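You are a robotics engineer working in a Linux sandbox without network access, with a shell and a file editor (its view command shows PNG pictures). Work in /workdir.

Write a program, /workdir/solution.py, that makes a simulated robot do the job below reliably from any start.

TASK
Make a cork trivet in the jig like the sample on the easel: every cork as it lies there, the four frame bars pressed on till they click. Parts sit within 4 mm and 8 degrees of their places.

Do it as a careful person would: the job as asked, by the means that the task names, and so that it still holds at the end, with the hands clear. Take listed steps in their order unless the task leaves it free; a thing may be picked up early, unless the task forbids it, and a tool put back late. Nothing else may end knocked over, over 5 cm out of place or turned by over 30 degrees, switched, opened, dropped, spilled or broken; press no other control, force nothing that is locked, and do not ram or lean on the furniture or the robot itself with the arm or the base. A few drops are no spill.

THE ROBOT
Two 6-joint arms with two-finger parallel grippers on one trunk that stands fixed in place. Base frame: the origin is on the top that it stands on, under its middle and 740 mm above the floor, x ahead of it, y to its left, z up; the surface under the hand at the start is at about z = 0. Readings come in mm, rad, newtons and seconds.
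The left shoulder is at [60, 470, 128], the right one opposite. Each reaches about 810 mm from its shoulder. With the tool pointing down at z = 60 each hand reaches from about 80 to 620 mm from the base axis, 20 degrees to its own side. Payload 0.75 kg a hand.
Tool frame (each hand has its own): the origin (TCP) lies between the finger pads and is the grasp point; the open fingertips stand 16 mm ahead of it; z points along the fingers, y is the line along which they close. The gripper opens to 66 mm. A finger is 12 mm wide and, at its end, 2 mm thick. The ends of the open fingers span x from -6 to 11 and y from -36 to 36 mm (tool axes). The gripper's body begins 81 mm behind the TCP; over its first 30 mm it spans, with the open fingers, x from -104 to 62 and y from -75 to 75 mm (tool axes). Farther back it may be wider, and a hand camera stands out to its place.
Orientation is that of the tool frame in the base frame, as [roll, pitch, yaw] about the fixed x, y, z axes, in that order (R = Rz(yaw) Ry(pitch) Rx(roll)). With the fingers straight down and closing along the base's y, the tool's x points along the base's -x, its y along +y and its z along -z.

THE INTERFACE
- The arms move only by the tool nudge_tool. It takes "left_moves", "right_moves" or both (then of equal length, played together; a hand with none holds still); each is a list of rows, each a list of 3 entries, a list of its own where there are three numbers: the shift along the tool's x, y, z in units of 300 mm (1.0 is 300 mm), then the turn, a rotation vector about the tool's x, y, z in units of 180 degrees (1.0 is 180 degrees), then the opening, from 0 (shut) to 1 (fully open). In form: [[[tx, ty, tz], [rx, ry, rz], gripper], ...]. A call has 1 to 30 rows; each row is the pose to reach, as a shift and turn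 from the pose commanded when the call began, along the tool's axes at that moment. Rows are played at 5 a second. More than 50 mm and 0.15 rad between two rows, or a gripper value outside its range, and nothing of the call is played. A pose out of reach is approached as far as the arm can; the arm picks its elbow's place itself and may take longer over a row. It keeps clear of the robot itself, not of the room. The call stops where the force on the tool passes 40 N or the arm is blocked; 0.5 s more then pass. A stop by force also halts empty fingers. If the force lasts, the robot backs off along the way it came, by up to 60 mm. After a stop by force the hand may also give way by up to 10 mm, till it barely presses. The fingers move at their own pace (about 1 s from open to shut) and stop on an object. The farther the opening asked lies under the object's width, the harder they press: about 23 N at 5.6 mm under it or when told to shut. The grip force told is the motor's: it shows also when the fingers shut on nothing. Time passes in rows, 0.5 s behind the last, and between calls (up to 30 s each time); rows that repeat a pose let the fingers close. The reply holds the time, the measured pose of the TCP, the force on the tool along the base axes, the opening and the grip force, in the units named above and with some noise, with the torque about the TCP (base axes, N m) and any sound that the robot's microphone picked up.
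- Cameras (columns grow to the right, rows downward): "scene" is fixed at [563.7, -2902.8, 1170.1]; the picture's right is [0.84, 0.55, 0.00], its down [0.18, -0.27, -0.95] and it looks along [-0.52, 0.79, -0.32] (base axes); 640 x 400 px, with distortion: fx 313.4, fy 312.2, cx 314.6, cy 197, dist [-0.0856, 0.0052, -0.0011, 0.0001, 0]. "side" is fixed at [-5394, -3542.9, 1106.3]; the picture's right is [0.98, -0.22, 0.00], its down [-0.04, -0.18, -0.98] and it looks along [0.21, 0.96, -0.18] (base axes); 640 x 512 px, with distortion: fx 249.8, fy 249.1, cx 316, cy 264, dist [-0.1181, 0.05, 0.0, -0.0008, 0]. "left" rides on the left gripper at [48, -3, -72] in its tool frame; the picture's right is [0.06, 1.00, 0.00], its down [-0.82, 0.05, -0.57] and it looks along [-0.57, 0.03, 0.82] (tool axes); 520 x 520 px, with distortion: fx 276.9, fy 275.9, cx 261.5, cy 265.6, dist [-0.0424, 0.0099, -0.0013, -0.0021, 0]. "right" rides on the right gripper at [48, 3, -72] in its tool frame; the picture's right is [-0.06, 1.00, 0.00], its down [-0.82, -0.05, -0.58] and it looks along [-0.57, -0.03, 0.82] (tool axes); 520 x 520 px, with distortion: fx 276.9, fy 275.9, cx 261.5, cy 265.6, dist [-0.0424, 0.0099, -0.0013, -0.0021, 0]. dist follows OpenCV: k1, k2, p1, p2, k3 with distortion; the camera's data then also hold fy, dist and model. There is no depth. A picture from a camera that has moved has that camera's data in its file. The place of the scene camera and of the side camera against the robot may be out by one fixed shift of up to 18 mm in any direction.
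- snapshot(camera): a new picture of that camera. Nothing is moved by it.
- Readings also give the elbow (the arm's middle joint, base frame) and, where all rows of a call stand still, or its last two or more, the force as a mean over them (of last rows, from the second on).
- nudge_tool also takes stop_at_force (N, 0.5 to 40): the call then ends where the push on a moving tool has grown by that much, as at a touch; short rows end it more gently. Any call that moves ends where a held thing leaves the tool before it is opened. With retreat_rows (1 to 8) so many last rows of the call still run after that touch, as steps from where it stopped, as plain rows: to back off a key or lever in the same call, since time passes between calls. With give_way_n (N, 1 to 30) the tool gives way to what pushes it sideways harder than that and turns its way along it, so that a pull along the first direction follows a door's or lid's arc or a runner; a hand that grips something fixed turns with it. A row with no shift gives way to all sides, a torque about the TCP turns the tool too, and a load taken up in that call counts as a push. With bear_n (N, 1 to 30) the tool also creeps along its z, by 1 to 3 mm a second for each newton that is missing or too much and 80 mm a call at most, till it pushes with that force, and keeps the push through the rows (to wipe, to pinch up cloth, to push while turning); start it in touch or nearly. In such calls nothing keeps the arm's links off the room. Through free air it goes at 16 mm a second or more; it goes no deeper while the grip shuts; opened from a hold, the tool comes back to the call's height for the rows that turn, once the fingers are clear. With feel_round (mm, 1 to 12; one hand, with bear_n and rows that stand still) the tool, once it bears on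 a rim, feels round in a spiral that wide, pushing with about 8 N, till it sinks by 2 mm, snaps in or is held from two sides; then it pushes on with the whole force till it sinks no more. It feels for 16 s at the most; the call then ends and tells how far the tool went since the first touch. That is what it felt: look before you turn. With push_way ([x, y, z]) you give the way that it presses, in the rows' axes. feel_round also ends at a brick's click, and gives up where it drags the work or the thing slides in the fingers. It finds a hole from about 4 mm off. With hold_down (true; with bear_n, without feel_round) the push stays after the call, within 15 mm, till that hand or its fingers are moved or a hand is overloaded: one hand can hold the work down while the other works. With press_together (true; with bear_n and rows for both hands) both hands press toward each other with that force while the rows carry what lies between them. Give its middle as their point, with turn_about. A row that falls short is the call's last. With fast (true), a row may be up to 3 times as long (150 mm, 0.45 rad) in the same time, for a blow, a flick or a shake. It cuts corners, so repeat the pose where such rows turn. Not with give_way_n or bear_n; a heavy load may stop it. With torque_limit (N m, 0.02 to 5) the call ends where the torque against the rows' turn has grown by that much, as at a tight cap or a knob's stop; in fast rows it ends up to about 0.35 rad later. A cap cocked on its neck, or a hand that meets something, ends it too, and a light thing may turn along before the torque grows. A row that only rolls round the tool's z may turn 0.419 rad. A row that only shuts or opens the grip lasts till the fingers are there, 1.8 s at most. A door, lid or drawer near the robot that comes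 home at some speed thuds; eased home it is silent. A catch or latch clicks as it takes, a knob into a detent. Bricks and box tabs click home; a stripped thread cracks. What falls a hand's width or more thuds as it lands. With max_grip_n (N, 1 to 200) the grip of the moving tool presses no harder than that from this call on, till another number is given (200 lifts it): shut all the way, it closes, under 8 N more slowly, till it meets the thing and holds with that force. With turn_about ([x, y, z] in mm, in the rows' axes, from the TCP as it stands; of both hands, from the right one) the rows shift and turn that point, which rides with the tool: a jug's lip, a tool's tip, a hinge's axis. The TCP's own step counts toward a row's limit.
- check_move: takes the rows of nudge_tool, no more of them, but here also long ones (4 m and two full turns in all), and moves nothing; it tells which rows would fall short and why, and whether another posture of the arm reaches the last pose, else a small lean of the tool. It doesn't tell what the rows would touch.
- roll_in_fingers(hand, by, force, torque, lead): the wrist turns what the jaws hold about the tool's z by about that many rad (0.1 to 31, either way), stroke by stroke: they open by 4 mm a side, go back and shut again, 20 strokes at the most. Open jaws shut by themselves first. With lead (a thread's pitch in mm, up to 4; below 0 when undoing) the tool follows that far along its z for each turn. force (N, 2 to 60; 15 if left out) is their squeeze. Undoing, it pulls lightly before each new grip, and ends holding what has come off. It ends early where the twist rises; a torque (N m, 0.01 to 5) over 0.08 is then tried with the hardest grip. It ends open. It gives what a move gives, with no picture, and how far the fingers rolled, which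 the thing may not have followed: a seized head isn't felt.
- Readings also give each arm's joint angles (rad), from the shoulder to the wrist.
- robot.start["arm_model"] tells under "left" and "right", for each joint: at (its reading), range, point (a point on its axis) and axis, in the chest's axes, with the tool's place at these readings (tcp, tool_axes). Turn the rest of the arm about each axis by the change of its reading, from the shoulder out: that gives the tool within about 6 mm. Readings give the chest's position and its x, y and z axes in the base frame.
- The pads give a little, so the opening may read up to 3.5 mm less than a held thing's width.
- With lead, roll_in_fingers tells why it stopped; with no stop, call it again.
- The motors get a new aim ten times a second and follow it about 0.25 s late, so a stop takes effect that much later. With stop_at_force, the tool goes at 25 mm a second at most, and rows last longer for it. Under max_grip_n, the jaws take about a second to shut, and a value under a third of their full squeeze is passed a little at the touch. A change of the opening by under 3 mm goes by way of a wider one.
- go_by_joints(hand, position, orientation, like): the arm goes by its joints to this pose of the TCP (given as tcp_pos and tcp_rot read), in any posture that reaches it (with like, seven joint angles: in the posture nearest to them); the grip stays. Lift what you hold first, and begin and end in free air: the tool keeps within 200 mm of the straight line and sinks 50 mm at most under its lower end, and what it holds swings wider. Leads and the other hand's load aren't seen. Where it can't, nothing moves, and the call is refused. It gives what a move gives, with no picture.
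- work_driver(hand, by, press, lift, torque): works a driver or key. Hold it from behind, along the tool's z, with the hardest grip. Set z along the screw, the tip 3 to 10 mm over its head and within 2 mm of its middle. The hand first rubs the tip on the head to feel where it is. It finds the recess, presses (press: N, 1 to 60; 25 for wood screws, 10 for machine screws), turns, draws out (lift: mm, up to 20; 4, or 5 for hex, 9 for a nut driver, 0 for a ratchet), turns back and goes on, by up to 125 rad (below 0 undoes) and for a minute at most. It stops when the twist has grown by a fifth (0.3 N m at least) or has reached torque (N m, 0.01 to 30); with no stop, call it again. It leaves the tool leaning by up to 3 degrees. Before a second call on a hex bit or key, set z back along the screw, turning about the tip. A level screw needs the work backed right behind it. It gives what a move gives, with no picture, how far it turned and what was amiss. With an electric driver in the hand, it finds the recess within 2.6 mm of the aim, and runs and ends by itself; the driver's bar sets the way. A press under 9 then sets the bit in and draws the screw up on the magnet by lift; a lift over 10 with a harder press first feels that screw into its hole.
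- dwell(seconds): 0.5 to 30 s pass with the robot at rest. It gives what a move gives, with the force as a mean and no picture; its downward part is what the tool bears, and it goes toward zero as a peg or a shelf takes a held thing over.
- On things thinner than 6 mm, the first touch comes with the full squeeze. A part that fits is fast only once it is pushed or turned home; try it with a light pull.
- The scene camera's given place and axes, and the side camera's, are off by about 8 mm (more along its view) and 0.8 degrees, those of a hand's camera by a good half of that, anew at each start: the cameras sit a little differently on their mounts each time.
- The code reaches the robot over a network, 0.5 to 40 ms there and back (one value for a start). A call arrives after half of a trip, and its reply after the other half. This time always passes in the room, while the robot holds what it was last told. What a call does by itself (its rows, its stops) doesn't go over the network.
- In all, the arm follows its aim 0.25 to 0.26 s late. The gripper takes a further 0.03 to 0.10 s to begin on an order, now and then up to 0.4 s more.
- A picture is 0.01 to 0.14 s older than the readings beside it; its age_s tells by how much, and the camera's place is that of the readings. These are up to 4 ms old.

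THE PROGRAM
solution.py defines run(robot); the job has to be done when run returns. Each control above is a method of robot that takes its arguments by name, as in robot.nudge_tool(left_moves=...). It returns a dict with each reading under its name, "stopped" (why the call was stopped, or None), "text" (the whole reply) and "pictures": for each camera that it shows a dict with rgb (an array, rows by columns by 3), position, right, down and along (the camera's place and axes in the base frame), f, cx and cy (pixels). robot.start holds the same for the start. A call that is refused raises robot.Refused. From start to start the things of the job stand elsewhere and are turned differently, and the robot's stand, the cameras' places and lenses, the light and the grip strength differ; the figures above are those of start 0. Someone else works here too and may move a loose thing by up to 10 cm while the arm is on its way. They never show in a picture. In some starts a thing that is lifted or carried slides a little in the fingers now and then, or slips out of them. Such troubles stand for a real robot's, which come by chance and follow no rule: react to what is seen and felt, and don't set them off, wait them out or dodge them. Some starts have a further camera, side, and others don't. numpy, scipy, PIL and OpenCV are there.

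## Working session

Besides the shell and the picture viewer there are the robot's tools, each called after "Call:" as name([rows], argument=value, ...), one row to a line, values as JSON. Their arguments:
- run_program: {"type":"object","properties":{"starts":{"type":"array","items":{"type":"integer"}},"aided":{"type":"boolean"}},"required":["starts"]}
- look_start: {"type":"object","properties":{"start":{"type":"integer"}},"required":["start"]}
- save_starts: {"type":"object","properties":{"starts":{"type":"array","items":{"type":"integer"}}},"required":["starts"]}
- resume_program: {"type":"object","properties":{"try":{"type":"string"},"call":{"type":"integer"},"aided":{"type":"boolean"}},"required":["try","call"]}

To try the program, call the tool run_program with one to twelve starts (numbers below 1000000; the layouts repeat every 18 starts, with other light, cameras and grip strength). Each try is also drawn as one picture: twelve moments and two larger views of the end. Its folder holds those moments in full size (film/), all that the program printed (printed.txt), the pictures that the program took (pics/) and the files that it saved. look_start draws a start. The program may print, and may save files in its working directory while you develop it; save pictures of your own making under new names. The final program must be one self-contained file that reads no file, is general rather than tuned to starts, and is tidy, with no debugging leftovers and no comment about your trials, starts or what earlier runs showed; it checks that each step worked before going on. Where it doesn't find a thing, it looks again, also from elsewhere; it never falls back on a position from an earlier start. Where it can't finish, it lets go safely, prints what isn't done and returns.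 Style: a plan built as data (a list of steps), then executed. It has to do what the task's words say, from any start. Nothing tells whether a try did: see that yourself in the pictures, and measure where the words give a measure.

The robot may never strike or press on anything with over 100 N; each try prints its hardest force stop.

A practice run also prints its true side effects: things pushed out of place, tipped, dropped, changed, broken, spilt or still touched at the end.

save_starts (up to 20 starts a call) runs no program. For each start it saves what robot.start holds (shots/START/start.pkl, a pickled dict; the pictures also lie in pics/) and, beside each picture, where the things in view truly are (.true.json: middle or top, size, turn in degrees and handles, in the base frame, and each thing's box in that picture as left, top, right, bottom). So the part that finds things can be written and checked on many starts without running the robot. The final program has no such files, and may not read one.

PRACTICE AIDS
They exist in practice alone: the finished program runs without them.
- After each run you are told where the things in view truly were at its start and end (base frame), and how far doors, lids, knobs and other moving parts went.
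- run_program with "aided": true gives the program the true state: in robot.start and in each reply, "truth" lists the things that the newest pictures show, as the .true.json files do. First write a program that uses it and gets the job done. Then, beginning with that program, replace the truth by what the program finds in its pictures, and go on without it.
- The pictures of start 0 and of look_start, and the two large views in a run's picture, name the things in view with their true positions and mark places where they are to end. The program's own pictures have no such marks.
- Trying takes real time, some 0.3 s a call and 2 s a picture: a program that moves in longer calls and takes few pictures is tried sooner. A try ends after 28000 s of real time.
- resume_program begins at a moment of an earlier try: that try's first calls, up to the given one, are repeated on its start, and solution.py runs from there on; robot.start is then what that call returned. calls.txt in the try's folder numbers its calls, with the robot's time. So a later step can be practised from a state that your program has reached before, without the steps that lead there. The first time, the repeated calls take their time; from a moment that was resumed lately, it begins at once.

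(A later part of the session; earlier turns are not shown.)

View /workdir/runs/024_start0/film.png

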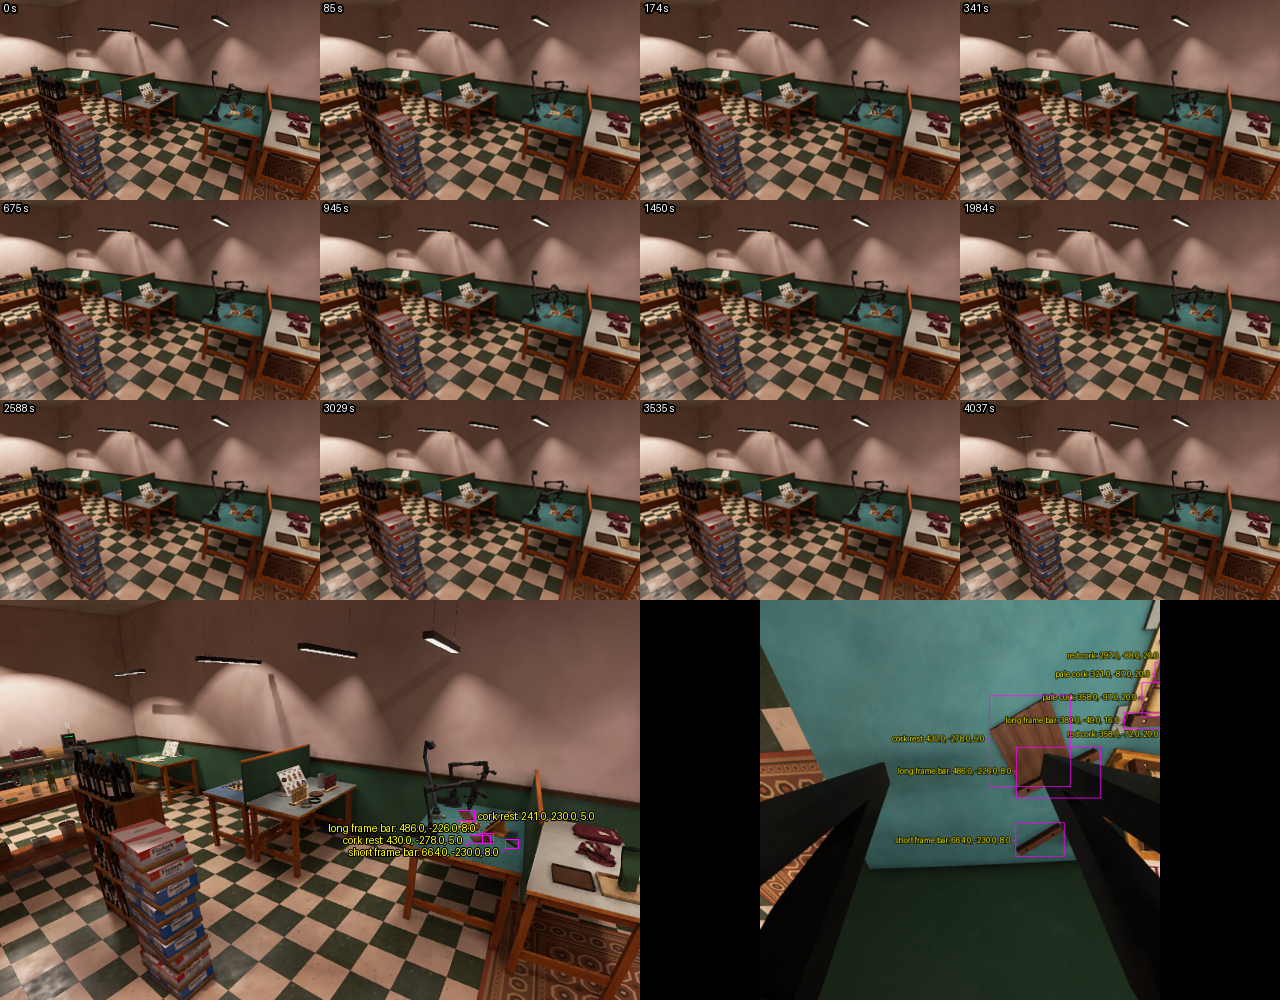

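```bash
cd /workdir; grep -v "settle\|sits" runs/024_start0/log.txt | awk 'NR<=6' | cut -c1-400;  grep -v "settle\|sits" runs/024_start0/log.txt | sed -n '/^\[28[0-9]/,/^\[500/p' | cut -c1-220 | head -90
```

```text
[-1 0s] STEP finding the jig, the sample and the parts None
[13 18s] see board 294 [ 2.01 -1.81 -2.28 -0.01  0.01 -0.01]
[15 21s] see board 318 [ 1.43 -1.87 -0.49  0.01  0.01 -0.01]
[17 24s] see board 310 [ 1.32 -0.22 -1.62 -0.01  0.01 -0.08]
[19 28s] see board 330 [-0.41 -1.02  1.94  0.   -0.    0.  ]
[28 39s] see board 323 [-1.91 -2.1   7.65  0.04  0.06  0.09]
[281 419s]   measure pale 1 [1.  1.  1.  0.8 1.  1. ] [-2.29 -0.94 -1.61  0.   -0.   -0.  ]
[283 420s]   measure pale 1 [1.   1.   1.   0.6  0.92 0.96] [ 0.37 -0.02 -0.18  0.    0.    0.  ]
[285 424s]   gripped 43.00 [-0.34  0.4  -1.34]
[288 428s]   measure pale 6 [0.77 0.96  nan  nan 0.58 0.59] [-0.05  0.2   0.95  0.   -0.   -0.  ]
[288 428s]   board 52 0 [-0.2  -0.1  -1.04  0.    0.    0.  ] [ 5.77 12.82]
[290 430s]   measure pale 4 [0.96 0.92  nan  nan 0.62 0.68] [-0.16 -0.02  0.18  0.   -0.   -0.  ]
[290 430s]   board 39 0 [-0.51  0.13 -0.17  0.    0.   -0.  ] [ 5.22 13.1 ]
[293 433s]   down [-0.31  0.82  0.97]
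[298 438s]   board 77 0 [-0.53 -0.19 -0.87 -0.   -0.   -0.  ] [ 6.71 15.04]
[298 438s]   measure pale 1 [nan nan nan nan  1.  1.] [ 0.02  0.6  -1.18 -0.    0.   -0.  ]
[298 438s] STEP laying the inner cork of the far right quarter pale
[298 438s]   move left 1.72 False [98. 16. 18.] 0.50
[301 448s]   measure pale 6 [0.   0.04 0.   0.2  0.   0.33] [ 0.84 -3.59 -0.47 -0.   -0.    0.02]
[301 448s]   noted p(74,40)85
[303 454s]   noted p(72,38)55 p(-100,122)73 p(-102,68)73 g(200,-194)55 p(-102,96)50
[303 454s]   move left 1.12 True [-102.   68.   18.] 0.73
[303 454s] TROUBLE the left arm finds no free way
[304 458s] STEP laying the inner cork of the far right quarter pale
[304 458s]   move left 1.12 True [-102.   68.   18.] 0.73
[304 458s] TROUBLE the left arm finds no free way
[305 460s] STEP laying the inner cork of the far right quarter pale
[305 460s]   move left 1.12 True [-102.   68.   18.] 0.73
[305 460s] TROUBLE the left arm finds no free way
[306 462s] STEP laying the inner cork of the far right quarter pale
[306 462s]   move left 1.12 True [-102.   68.   18.] 0.73
[306 462s] TROUBLE the left arm finds no free way
[307 464s] STEP laying the inner cork of the far right quarter pale
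[307 464s]   move left 1.12 True [-102.   68.   18.] 0.73
[307 464s] TROUBLE the left arm finds no free way
[308 466s] STEP standing the gold-capped cork gold
[308 466s]   move right 0.01 True [ 200.  -194.    13.5] 0.55
[312 476s]   measure gold 5 [0.04 0.    nan  nan  nan  nan] [ 5.25  1.26  0.11 -0.    0.    0.  ]
[312 476s]   noted 
[312 476s]   move right 0.01 True [ 328.   -480.63   13.5 ] 1.01
[314 481s]   measure gold 1 [ 1.  1. nan nan nan nan] [ 0.26  0.17 -2.25 -0.    0.    0.  ]
[316 482s]   measure gold 1 [ 1.  1. nan nan nan nan] [ 0.12 -0.32 -0.64 -0.   -0.    0.  ]
[318 486s]   gripped 23.00 [-0.16 -0.64 -0.17]
[321 492s]   measure gold 1 [0.95 1.    nan  nan  nan  nan] [-0.37 -0.07  0.04 -0.   -0.    0.  ]
[321 492s]   board 92 0 [-0.36  0.06 -0.69  0.   -0.   -0.  ] [15.26 16.01]
[323 493s]   measure gold 1 [0.95 1.    nan  nan  nan  nan] [-0.05  0.02 -0.08 -0.   -0.    0.  ]
[323 493s]   board 77 0 [-0.05  0.   -0.21  0.   -0.    0.  ] [16.19 17.79]
[330 500s]   down [1.1  0.47 4.54]
[335 505s]   board 114 0 [-0.26  0.3  -0.64  0.   -0.   -0.  ] [15.44 15.54]
[335 505s]   measure gold 1 [1.   0.96  nan  nan  nan  nan] [ 1.22 -1.38  1.28  0.    0.   -0.  ]
[335 505s] STEP checking the corks None
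[342 517s]   board 134 0 [ 0.24  0.26 -0.01 -0.   -0.   -0.  ] [ 9.02 14.17]
[342 517s]   measure red 3 [ nan  nan  nan  nan 0.71 0.67] [-0.06  0.19 -0.01  0.   -0.   -0.  ]
[342 517s]   board 134 0 [ 0.24  0.26 -0.01 -0.   -0.   -0.  ] [ 9.02 14.17]
[342 517s]   measure red 3 [ nan  nan  nan  nan 0.58 0.83] [ 0.06  1.14 -0.11 -0.   -0.    0.  ]
[342 517s]   board 134 0 [ 0.24  0.26 -0.01 -0.   -0.   -0.  ] [ 9.02 14.17]
[342 517s]   measure red 3 [ nan  nan  nan  nan 0.79 0.58] [0.13 1.99 0.05 0.   0.   0.01]
[342 517s]   board 134 0 [ 0.24  0.26 -0.01 -0.   -0.   -0.  ] [ 9.02 14.17]
[342 517s]   measure red 3 [ nan  nan  nan  nan 0.62 0.5 ] [ 0.03  2.16  0.   -0.    0.   -0.  ]
[342 517s]   board 134 0 [ 0.24  0.26 -0.01 -0.   -0.   -0.  ] [ 9.02 14.17]
[342 517s]   measure pale 1 [ nan  nan  nan  nan 1.   0.92] [-0.09  2.1  -0.15 -0.    0.   -0.01]
[342 517s]   board 134 0 [ 0.24  0.26 -0.01 -0.   -0.   -0.  ] [ 9.02 14.17]
[342 517s]   measure pale 1 [ nan  nan  nan  nan 1.   0.96] [ 0.07  1.14 -0.75 -0.    0.    0.  ]
[342 517s]   board 134 0 [ 0.24  0.26 -0.01 -0.   -0.   -0.  ] [ 9.02 14.17]
[342 517s]   measure pale 1 [ nan  nan  nan  nan 1.   0.92] [ 0.08  0.97 -0.23 -0.    0.   -0.  ]
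[342 517s]   board 134 0 [ 0.24  0.26 -0.01 -0.   -0.   -0.  ] [ 9.02 14.17]
[342 517s]   measure pale 1 [ nan  nan  nan  nan 1.   0.79] [ 0.12  1.24 -0.24 -0.   -0.    0.01]
[342 517s]   board 134 0 [ 0.24  0.26 -0.01 -0.   -0.   -0.  ] [ 9.02 14.17]
[342 517s]   measure pale 1 [nan nan nan nan  1.  1.] [ 0.02  3.17 -0.24 -0.   -0.    0.01]
[342 517s]   board 134 0 [ 0.24  0.26 -0.01 -0.   -0.   -0.  ] [ 9.02 14.17]
[342 517s]   measure pale 3 [ nan  nan  nan  nan 1.   0.25] [-0.13  1.56 -0.18 -0.    0.   -0.  ]
[342 517s]   board 132 0 [-0.1   0.24  0.39  0.   -0.   -0.  ] [14.36  8.26]
[342 517s]   measure pale 1 [nan nan nan nan  1.  1.] [-0.01  1.02 -0.16 -0.    0.   -0.  ]
[342 517s]   board 134 0 [ 0.24  0.26 -0.01 -0.   -0.   -0.  ] [ 9.02 14.17]
[342 517s]   measure pale 1 [ nan  nan  nan  nan 1.   0.92] [ 0.13  0.56 -0.54 -0.   -0.    0.01]
[342 517s]   board 134 0 [ 0.24  0.26 -0.01 -0.   -0.   -0.  ] [ 9.02 14.17]
[342 517s]   measure pale 3 [ nan  nan  nan  nan 0.42 0.  ] [-0.01 -3.83 -0.03  0.   -0.   -0.  ]
[342 517s]   board 132 0 [-0.1   0.24  0.39  0.   -0.   -0.  ] [14.36  8.26]
[342 517s]   measure pale 3 [ nan  nan  nan  nan 0.08 0.12] [ 0.04 -1.73  0.01  0.   -0.    0.  ]
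[342 517s]   board 138 0 [ 0.11  0.47 -0.69 -0.   -0.   -0.  ] [14.77  8.65]
[342 517s]   measure pale 3 [ nan  nan  nan  nan 0.29 0.04] [-0.02 -2.56 -0.    0.   -0.   -0.  ]
[342 517s]   board 134 0 [ 0.24  0.26 -0.01 -0.   -0.   -0.  ] [ 9.02 14.17]
[342 517s]   measure gold 1 [1.   0.96  nan  nan  nan  nan] [ 1.82 -1.07  2.37  0.    0.   -0.  ]
[342 517s]   board 94 0 [ 0.04  0.41  0.4  -0.   -0.   -0.  ] [ 9.05 11.5 ]
[342 517s]   board 84 38 [-0.11 -6.17  0.36  0.   -0.   -0.  ] [14.37  8.22]
[342 517s]   board 138 0 [ 0.11  0.47 -0.69 -0.   -0.   -0.  ] [14.77  8.65]
[342 517s]   board 99 0 [ 0.06  0.03  0.5  -0.   -0.   -0.  ] [ 8.95 10.56]
[342 517s]   board 132 0 [-0.1   0.24  0.39  0.   -0.   -0.  ] [14.36  8.26]
[342 517s]   board 98 0 [ 0.16  0.07 -0.68 -0.    0.   -0.  ] [14.79  4.25]
[342 517s]   board 73 44 [-6.    0.27 -0.16 -0.    0.   -0.  ] [ 9.38 14.03]
[342 517s]   board 89 0 [-0.19  0.39  0.08  0.    0.    0.  ] [9.97 8.17]
[342 517s]   board 82 0 [ 0.37  0.68 -0.15 -0.    0.   -0.  ] [10.9   7.96]
[342 517s]   board 130 0 [ 0.22  0.22 -0.08  0.   -0.   -0.  ] [ 8.97 14.13]
[342 517s]   board 81 0 [-0.01  0.36  0.05  0.   -0.   -0.  ] [10.27  8.04]
[342 517s]   board 94 0 [ 0.04  0.46 -0.64 -0.   -0.   -0.  ] [10.15  8.77]
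[342 517s]   audit 12 0
```

```bash
cd /workdir; grep -v "settle\|sits\|measure\|  board\|see board" runs/024_start0/log.txt | sed -n '2,3p' | cut -c1-600;  grep -v "settle\|sits\|measure\|  board\|see board" runs/024_start0/log.txt | sed -n '/^\[342/,/^\[830/p' | cut -c1-200 | head -70; cat src/p6*.py
```

```text
[43 72s]   noted g(328,-481)101 r(208,-220)87 r(193,-283)87 r(262,-232)85 r(247,-295)85 s(373,-301)82 p(250,125)82 p(280,206)80 p(181,308)79 p(226,188)79 p(259,266)78 p(235,329)78 p(304,146)78 l(484,197)77 p(205,248)77 s(661,-232)76 l(487,341)73
[43 72s] pegs [902.48 136.16]
[342 517s]   audit 12 0
[342 517s] STEP setting the left bar on its pegs short
[342 517s]   move right 0.07 True [ 373.   -300.63    8.  ] 0.82
[348 528s]   gripped 17.10 [-0.06  0.19 -0.62]
[361 542s]   down [-0.18  0.1  10.88] [2.2, 4.9, 5.2]
[363 543s]   bar at [-0.66  0.11  9.83  0.    0.   -0.  ] 9.91
[368 548s] STEP setting the right bar on its pegs short
[370 551s]   noted p(76,16)55
[372 557s]   noted 
[374 562s]   noted 
[377 573s]   noted 
[377 573s]   stray bar short 0.71 [ 265.2  -267.56    8.25    1.34    0.  ]
[381 589s]   noted p(70,39)87
[383 596s]   noted p(72,37)89 p(-86,53)72 p(-88,89)71
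[385 602s]   noted p(76,37)89 g(-90,201)59
[390 618s]   noted p(70,31)91
[390 618s]   stray bar short 0.65 [194.9  236.5    9.4    1.94  -0.02]
[405 646s]   noted l(484,197)86 l(487,341)82 p(70,35)71 s(658,-232)55
[407 656s]   noted p(78,16)51
[409 662s]   noted 
[411 668s]   noted 
[414 678s]   noted 
[414 678s]   stray bar short 0.72 [ 248.95 -263.15    8.56    1.34   -0.  ]
[418 695s]   noted p(70,39)87 p(-88,69)62 p(-88,35)62
[420 702s]   noted p(72,37)89 p(-86,55)72 p(-88,91)71 p(-88,209)53
[422 708s]   noted p(76,37)90 g(-90,201)56
[427 725s]   noted p(70,31)89
[427 725s]   stray bar short 0.64 [194.67 236.19  10.83   1.95  -0.03]
[442 751s]   noted l(484,197)85 l(487,341)79 s(661,-232)55 p(70,35)67
[444 761s]   noted 
[446 766s]   noted 
[448 772s]   noted 
[451 783s]   noted 
[451 783s]   stray bar short 0.74 [319.23  15.75  27.5    3.13  -0.01]
[459 805s]   audit 13 0
[463 816s]   noted p(-88,385)80 p(-138,321)75
[463 816s]   stray bar short 0.55 [  0.11 340.28  73.62   0.7    0.45]
[466 826s]   noted s(473,351)58 s(427,259)53 s(271,269)50
[468 832s]   noted s(405,379)49
[470 835s]   noted s(469,351)55
[473 846s]   noted 
[473 846s]   stray bar long 0.65 [266.48 268.47  46.33   1.89  -0.4 ]
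[473 846s]   move left 0.01 False [473.5  351.37   8.  ] 0.58
[476 861s]   noted l(489,341)91
[476 861s]   move left 0.02 False [271.5  269.37   8.  ] 0.50
[478 866s]   noted 
[478 866s]   move left 0.02 False [405.5  379.37   8.  ] 0.49
[480 871s]   noted l(489,341)90
[482 876s]   noted l(489,339)89 l(485,197)55
[484 881s]   noted l(489,341)91 l(479,205)55
[486 887s]   noted l(487,341)92
[488 893s]   noted l(489,341)90 l(479,205)55
[488 893s]   stray bar short 0.83 [501.47 334.93  19.23   2.79   0.07]
[488 893s]   stray short [501.47 334.93  19.23]
[488 893s]   move left 0.02 False [501.47 334.93  19.23] 0.83
[493 907s]   grabbed 0.00 [-0.04 -0.33 -2.9 ]
[493 907s] TROUBLE the fingers have not closed on the fallen bar
[496 912s]   noted l(489,339)86 l(485,195)80
[498 918s]   noted l(487,341)92 l(485,197)92
[500 923s]   noted l(487,341)92 s(267,285)51
[503 934s]   noted l(483,195)65 l(487,341)65
[503 934s]   stray bar short 0.79 [476.32 210.2   19.17   2.41  -0.04]
[503 934s]   stray short [476.32 210.2   19.17]
[503 934s] STEP setting the right bar on its pegs short
[503 934s]   move left 0.02 False [476.32 210.2   19.17] 0.79
[508 951s]   grabbed 16.80 [-0.63 -0.16 -2.72]
[509 953s]   tipping False False
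[517 964s]   move right 0.11 True [180.   8.   8.] 1.00
[520 973s]   noted s(178,10)55
[520 973s]   move right 0.19 True [178.  10.   8.] 0.55
# ---------------------------------------------------------------------------- finding things

CORKS, BARS = ("pale", "red"), ("long", "short")
CORK_RADIUS, CORK_HALF, CORK_RING = 12.0, 22.0, 16.8
CAP_RADIUS, HOLE_RADIUS = 12.2, 3.6
PEG_PLACE = {"long": 58.0, "short": 36.0}
HALF_SIZE = {"pale": (12, 22, 12), "red": (12, 22, 12), "gold": (13, 13, 13.5), "long": (78, 9, 8), "short": (59.5, 9, 8)}
REST_HEIGHT = {"pale": 18.0, "red": 18.0, "gold": 13.5, "long": 8.0, "short": 8.0}
LIKELY = 0.55                           # the score above which a part is believed
# The corks' places on the board, quarter by quarter from the outer to the inner groove.
# A cork's axis is the y of its frame, and here it points out to the frame bar; so does a bar's y.
GROOVES = [quarter @ shift(across, 37, 20) for quarter in QUARTERS for across in (47.6, 22.8, -1.9)]
BAR_PLACES = [quarter @ shift(69, 0, 16) @ turn(z=-np.pi / 2) for quarter in QUARTERS]
GOLD_PLACE = planar(0, 0, np.pi / 4, 21.5)


@dataclass(eq=False)
class Part:
    """A cork or a frame bar. The fingers close along the y of its frame."""
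    kind: str
    pose: np.ndarray
    score: float = 1.0                  # how well the pictures bear it out
    astray: bool = False                # whether it has fallen and may lie aslant or on other things

    @property
    def place(self):
        return self.pose[:3, 3]

    @property
    def width(self):
        return 2 * HALF_SIZE[self.kind][1]

    @property
    def rough(self):
        """Whether it is a fallen bar, of which only the axis is known."""
        return self.astray and self.kind in BARS

    @property
    def opening(self):
        """How wide the fingers open to take it."""
        return self.width + (17 if self.rough else 11)

    def corners(self, margin=0.0):
        return apply(self.pose, box_points(*[[-half - margin, half + margin] for half in HALF_SIZE[self.kind]]))

    def covers(self, points, margin):
        return np.all(np.abs(apply(inverse(self.pose), points)[..., :2]) < np.add(HALF_SIZE[self.kind][:2], margin), -1)

    def overlaps(self, other):
        return self.covers(other.place, 7) or other.covers(self.place, 7)


class TopView:
    """The colours that some pictures show on level planes over a part of the table."""

    def __init__(self, pictures, low, high, step, hidden=None):
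        self.pictures, self.step = pictures, step
        self.places = grid(np.arange(low[0], high[0], step), np.arange(low[1], high[1], step), [0])[:, :, 0]
        self.maps, self.seen = {}, [picture.colours["seen"].copy() for picture in pictures]
        for picture, seen in zip(pictures, self.seen):
            if hidden is not None:
                cover(seen, picture, hidden)

    def map(self, colour, heights):
        """How surely each place has this colour at all of these heights. Near and steep views count most."""
        if (colour, heights) not in self.maps:
            total, weights = 0, 1e-30
            for picture, seen in zip(self.pictures, self.seen):
                pixels, eye = [picture.project(self.places + [0, 0, z]) for z in heights], picture.pose[:3, 3]
                value, weight = (np.min([sample(mask, at) for at in pixels], axis=0) for mask in (picture.colours[colour], seen))
                weight = weight * eye[2] ** 2 / norm(self.places - eye) ** 4
                total, weights = total + value * weight, weights + weight
            self.maps[colour, heights] = (total / weights).astype(np.float32)
        return self.maps[colour, heights]

    def at(self, values, points):
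        """A map's values at these points."""
        return sample(values, (points - self.places[0, 0])[..., 1::-1] / self.step)

    def score(self, pattern, yaw):
        """How well a pattern of (weight, colour, heights, points) fits at each place."""
        score = 0
        for weight, colour, heights, points in pattern:
            cells = np.round(apply(turn(z=yaw), points)[:, :2] / self.step).astype(int)
            half = np.abs(cells).max()
            kernel = np.zeros((2 * half + 1,) * 2, np.float32)
            np.add.at(kernel, tuple((cells + half).T), weight / len(cells))
            score = score + cv2.filter2D(self.map(colour, heights), -1, kernel, borderType=cv2.BORDER_CONSTANT)
        return score

    def search(self, pattern, yaws, least):
        """The score and pose of each place where the pattern fits best locally, the best first."""
        best, best_yaw = np.full((2, *self.places.shape[:2]), -1, np.float32)
        for yaw in yaws:
            score = cv2.GaussianBlur(self.score(pattern, yaw), (0, 0), 0.8)
            best, best_yaw = np.maximum(best, score), np.where(score > best, yaw, best_yaw)
        peaks = np.argwhere((best > least) & (best >= cv2.dilate(best, np.ones((7, 7)))))
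        found = [(best[i, j], planar(*self.places[i, j, :2], best_yaw[i, j])) for i, j in peaks]
        return sorted(found, key=lambda hit: -hit[0])


def cover(mask, picture, corners):
    """Blanks out what a convex thing with these corners hides in a picture."""
    pairs = np.array(list(itertools.combinations(corners, 2)))
    pixels = picture.project(pairs[:, :1] + np.linspace(0, 1, 12)[:, None] * (pairs[:, 1:] - pairs[:, :1]))
    pixels = pixels[pixels[..., 0] > -999]
    if len(pixels) > 2:
        cv2.fillConvexPoly(mask, cv2.convexHull(pixels.astype(np.int32)), 0)


def strips(xs, ys):
    """Points filling a rectangle and its mirror images."""
    points = box_points(np.arange(xs[0], xs[1] + 0.1), np.arange(ys[0], ys[1] + 0.1), [0])
    return np.vstack([points * [sx, sy, 1] for sx in (-1, 1) for sy in (-1, 1)])


def ring(inner, outer):
    points = strips((0, outer), (0, outer))
    return points[(norm(points) >= inner) & (norm(points) <= outer)]


def cork_pattern(colour):
    return [(1, colour, (11, 21), strips((0, 9), (0, 19))),
            (-0.5, colour, (11, 21), strips((14, 20), (0, 19))), (-0.5, colour, (11, 21), strips((0, 9), (25, 31)))]


def bar_pattern(half):
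    return [(0.3, "brown", (2, 14), strips((0, half - 4), (0, 6))), (0.1, "warm", (2, 14), strips((0, half - 16), (0, 6))),
            (0.3, "warm", (2, 14), strips((half - 16, half - 4), (0, 6))), (0.3, "table", (8,), strips((0, half), (15, 22))),
            (-0.9, "warm", (2, 14), strips((0, half), (13, 20))), (-0.5, "cork", (14,), strips((0, half - 4), (0, 6))),
            (-0.5, "warm", (2, 14), strips((half + 3, half + 15), (0, 6)))]


def sample_frame(easel):
    return easel @ shift(z=SAMPLE_HEIGHT) @ turn(y=-SAMPLE_LEAN)


def easel_pattern():
    """Level strips of the label, the sample's frame bars and its corks."""
    pattern = []
    for weight, colour, up, out, across in [
            (0.15, "white", 95, 0, (0, 85)), (0.15, "white", 127, 0, (0, 85)), (0.1, "brown", 69, 24, (0, 75)),
            (0.1, "brown", -69, 24, (0, 75)), (0.1, "cork", 30, 30, (0, 55)), (0.1, "cork", -30, 30, (0, 55)),
            (0.15, "brown", 30, 24, (64, 74)), (0.15, "brown", -30, 24, (64, 74)),
            (-0.3, "white", 111, 0, (98, 115)), (-0.2, "white", 82, 0, (0, 85))]:
        x, _, z = apply(sample_frame(np.eye(4)), [up, 0, out])
        pattern.append((weight, colour, (round(z),), strips((0, 1), across) + [x, 0, 0]))
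    return pattern


PATTERNS = {
    "pale": cork_pattern("pale"), "red": cork_pattern("red"),
    "long": bar_pattern(HALF_SIZE["long"][0]), "short": bar_pattern(HALF_SIZE["short"][0]),
    "gold": [(0.6, "warm", (4, 24), ring(0, 10)), (0.6, "gold", (25,), ring(0, 10)), (-0.9, "warm", (4, 24), ring(16, 24))]}
EASEL_CORNERS = np.vstack([box_points([-78, 102], [-100, 100], [0]), box_points([-78], [-100, 100], [45]),
                           box_points([10], [-100, 100], [180]), box_points([75, 102], [-100, 100], [202])])


def find_easel(pictures):
    """The easel's pose, from a coarse search before the robot and then a fine one."""
    pose = planar(500, 0, 0)
    for reach, step, turns in (((350, 500), 6, range(-60, 61, 6)), (150, 2, range(-8, 9))):
        view = TopView(pictures, pose[:2, 3] - reach, pose[:2, 3] + reach, step)
        hits = view.search(easel_pattern(), yaw_of(pose) + np.radians(turns), 0.45)
        if not hits:
            raise Trouble("the sample is not to be seen")
        pose = hits[0][1]
    return pose


def read_sample(pictures, easel):
    """The colour of the cork in each groove of the sample, or None where that is not plain."""
    votes = np.zeros((len(GROOVES), 3))
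    for picture in pictures:
        frame = sample_frame(easel)
        if unit(picture.pose[:3, 3] - frame[:3, 3]) @ frame[:3, 2] > 0.7:
            pixels = picture.project([apply(frame @ groove, box_points([-4, 0, 4], [-10, -5, 0, 5, 10], [10]))
                                      for groove in GROOVES])
            votes += np.transpose([sample(picture.colours[name], pixels).mean(1) for name in ("pale", "red", "seen")])
    return [None if max(pale, red) < max(0.5, 0.5 * seen) else "pale" if pale > red else "red" for pale, red, seen in votes]


def read_pegs(pictures, board):
    """The kind of bar for each side of the board: the pegs of a long one stand farther apart."""
    choices, votes = [BARS * 2, BARS[::-1] * 2], np.zeros(2)
    for picture in pictures:
        blue = np.log(picture.rgb[..., 2] + 20)
        busy = norm(np.dstack(np.gradient(blue))) * picture.colours["seen"] * picture.colours["warm"]
        for k, kinds in enumerate(choices):
            pegs = [apply(board @ place @ shift(s * PEG_PLACE[kind]), box_points(*[range(-3, 4)] * 3))
                    for kind, place in zip(kinds, BAR_PLACES) for s in (-1, 1)]
            votes[k] += sample(busy, picture.project(pegs)).sum()
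    LOG("pegs", votes)  # dev
    return choices[votes.argmax()]


def find_table(pictures, middle, hidden):
    """How far the table goes ahead and to each side, and which of these edges have a wall."""
    view = TopView(pictures, middle - [300, 850], middle + [650, 850], 6, hidden)
    edges, walls = [], []
    for way in np.array([(1, 0), (0, 1), (0, -1)]):
        out, along = view.places[..., :2] @ way, (view.places[..., :2] - middle) @ way[::-1]
        band, axis = np.abs(along) < (450 if way[0] else 220), int(way[0] != 0)
        table, wall, seen = ((view.map(name, (0,)) * band).sum(axis) for name in ("table", "wall", "seen"))
        out = out.mean(axis)
        table_end = out[table > np.maximum(0.3 * seen, 8)].max()
        beyond = (out > table_end + 10) & (out < table_end + 80)
        edges.append((way, table_end))
        if wall[beyond].sum() >= 0.7 * seen[beyond].sum():
            walls.append(edges[-1])
    return edges, walls


def find_parts(view, kinds, least):
    """The parts of these kinds that score at least this much in a top view, the best first."""
    found, kept = [], []
    for kind in kinds:
        ends = box_points([-HALF_SIZE[kind][0] - 8, HALF_SIZE[kind][0] + 8], [0], [0])
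        for score, pose in view.search(PATTERNS[kind], [0.0] if kind == "gold" else np.radians(np.arange(0, 180, 6)), least):
            if kind in BARS and view.at(view.map("seen", (8,)), apply(pose, ends)).min() < 0.5:
                score = min(score, LIKELY)      # its length is not certain
            found.append(Part(kind, raised(pose, REST_HEIGHT[kind]), score))
    for part in sorted(found, key=lambda part: -part.score):
        if not any(part.overlaps(other) for other in kept):
            kept.append(part)
    return kept
```

```bash
cd /workdir; grep "STEP\|move \|noted\|TROUBLE" runs/024_start0/log.txt | sed -n '1,/^\[301/p' | cut -c1-160 | tail -n +3 | head -40; grep "grabbed\|stray short\|stray long\|tipping" runs/024_start0/log.txt | cut -c1-150 | head -30; cat recs.py off2.py
```

```text
[43 72s] STEP laying the middle cork of the far left quarter red
[43 72s]   move right 0.08 True [ 262.   -231.63   18.  ] 0.85
[62 107s] STEP laying the middle cork of the near left quarter red
[62 107s]   move right 0.06 True [ 208.   -219.63   18.  ] 0.87
[82 130s] STEP laying the middle cork of the near right quarter red
[82 130s]   move right 0.07 True [ 247.   -294.63   18.  ] 0.85
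[100 152s] STEP laying the middle cork of the far right quarter red
[100 152s]   move right 0.06 True [ 193.   -282.63   18.  ] 0.87
[120 177s] STEP laying the outer cork of the far left quarter pale
[120 177s]   move left 0.31 True [304.   146.37  18.  ] 0.78
[143 210s] STEP laying the outer cork of the near left quarter pale
[143 210s]   move left 0.06 True [250.   125.37  18.  ] 0.82
[163 238s] STEP laying the outer cork of the near right quarter pale
[163 238s]   move left 1.08 True [226.   188.37  18.  ] 0.79
[185 269s] STEP laying the outer cork of the far right quarter pale
[185 269s]   move left 0.85 True [280.   206.37  18.  ] 0.80
[206 299s] STEP laying the inner cork of the far left quarter pale
[206 299s]   move left 0.10 True [205.   248.37  18.  ] 0.77
[224 321s] STEP laying the inner cork of the near left quarter pale
[224 321s]   move left 0.12 True [259.   266.37  18.  ] 0.78
[244 347s] STEP laying the inner cork of the near right quarter pale
[244 347s]   move left 0.21 False [181.   308.37  18.  ] 0.79
[259 371s]   move right 0.11 True [156.   8.  12.] 1.00
[262 380s]   noted p(98,16)50
[262 380s]   move left 0.09 False [235.   329.37  18.  ] 0.78
[278 409s]   move right 0.05 True [180. -16.  12.] 1.00
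[298 438s] STEP laying the inner cork of the far right quarter pale
[298 438s]   move left 1.72 False [98. 16. 18.] 0.50
[301 448s]   noted p(74,40)85
[488 893s]   stray short [501.47 334.93  19.23]
[493 907s]   grabbed 0.00 [-0.04 -0.33 -2.9 ]
[503 934s]   stray short [476.32 210.2   19.17]
[508 951s]   grabbed 16.80 [-0.63 -0.16 -2.72]
[509 953s]   tipping False False
[544 1053s]   stray short [315.93  20.53  28.32]
[551 1079s]   grabbed 0.10 [-0.28 -0.35 -2.68]
[561 1106s]   stray short [182.71 -13.89  20.31]
[575 1140s]   grabbed 0.00 [-0.48  0.12 -1.67]
[607 1228s]   stray short [317.6   17.88  28.18]
[615 1252s]   grabbed 0.10 [-0.51 -0.16 -4.19]
[645 1336s]   stray short [182.55 -15.57  19.78]
[651 1357s]   grabbed 16.90 [ 0.12 -0.05 -3.18]
[652 1359s]   tipping False False
[797 1744s]   stray short [ 199.21 -250.08    8.63]
[802 1759s]   grabbed 22.00 [ 0.64 -1.22 -2.84]
[803 1760s]   tipping False False
[818 1792s]   stray short [ 478.87 -218.46    9.65]
[1267 3130s]   stray long [ 630.43 -808.92   26.59]
[1272 3148s]   grabbed 0.00 [-0.73 -0.19 -4.79]
[1282 3174s]   stray long [ 638.52 -918.9    30.28]
[1291 3208s]   stray long [ 707.03 -938.48   23.57]
[1300 3241s]   stray long [ 679.32 -921.79   14.4 ]
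[1388 3499s]   stray long [ 711.67 -946.15   12.52]
[1406 3562s]   stray long [ 705.44 -934.65   31.05]
[1424 3626s]   stray long [ 708.08 -943.01   16.48]
[1442 3689s]   stray long [ 676.2  -919.49   20.36]
[1460 3752s]   stray long [ 703.29 -932.2    32.78]
[1478 3815s]   stray long [ 679.07 -922.78   16.31]
[1496 3880s]   stray long [ 638.54 -919.8    29.04]
# dev: load a recorded run
import pickle,cv2,numpy as np,glob
def load(run):
    R=pickle.load(open(f'/workdir/runs/{run}/rec.pkl','rb')); return R
def img(R,i):
    r=R['calls'][i][2]; (c,p),=r['pictures'].items(); p=dict(p); p['rgb']=cv2.imdecode(p['rgb'],1); return c,p
def snaps(R): return [i for i,c in enumerate(R['calls']) if c[0]=='snapshot']
def show(run,out='v/a.png',idx=None,cols=5,size=330):
    from montage import montage
    R=load(run); S=snaps(R) if idx is None else idx
    montage([img(R,i)[1]['rgb'][...,::-1].copy() for i in S],out,cols=cols,size=size,labels=[f'{i} {img(R,i)[0]}' for i in S])
if __name__=='__main__':
    import sys
    a=sys.argv
    show(a[1],idx=eval(a[2]) if len(a)>2 and a[2]!='-' else None,cols=int(a[3]) if len(a)>3 else 5,size=int(a[4]) if len(a)>4 else 330)
# dev: rebuild Picture objects (dict notes); each picture gets the errors noted at or after it
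import core as C, numpy as np, pickle, cv2, copy
from recs import *
np.set_printoptions(precision=2,suppress=True,linewidth=200)
class Fake:
    Refused=Exception
    def snapshot(s,camera): return {'pictures':{camera:s.pic}}
def pictures(run,only=None,base=None):
    R=load(run); rb=Fake(); rb.start=dict(R['start'])
    if 'arm_model' not in rb.start: rb.start={**load(base)['start'],**rb.start}
    arms={h:C.Arm(rb,h) for h in ('left','right')}; P={}; last=rb.start
    side={i:list(c[2]['pictures'])[0] for i,c in enumerate(R['calls']) if c[0]=='snapshot'}
    notes=[n for n in R['notes'] if isinstance(n,dict) and n['call'] in side and 'errors' in n and np.ndim(n['errors'])==1]
    for i,(n,k,r) in enumerate(R['calls']):
        if n=='snapshot':
            c,p=img(R,i); rb.pic=p; arms[c].reading=last; pic=C.Picture(arms[c])
            if only is None or i in only:
                pic.arm=copy.copy(arms[c]); mine=[m for m in notes if side[m['call']]==c]
                m=[m for m in mine if m['call']>=i] or mine[-1:]
                if m: pic.arm.errors=m[0]['errors']
                pic.truth=r.get('truth'); pic.notes={m['tag']:m for m in R['notes'] if isinstance(m,dict) and m['call']==i}; P[i]=pic
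        elif isinstance(r,dict) and 'left_tcp_pos' in r: last=r
    return R,arms,P
def draw(pic,pose,edges,im=None,col=(0,255,0),scale=1):
    im=cv2.resize(np.clip(pic.rgb,0,255).astype(np.uint8)[...,::-1].copy(),None,fx=scale,fy=scale,interpolation=cv2.INTER_CUBIC) if im is None else im
    for u in pic.pixels(C.apply(pose,edges[:,:3])): cv2.circle(im,tuple(((u+.5)*scale).astype(int).tolist()),1,col,-1)
    return im
```

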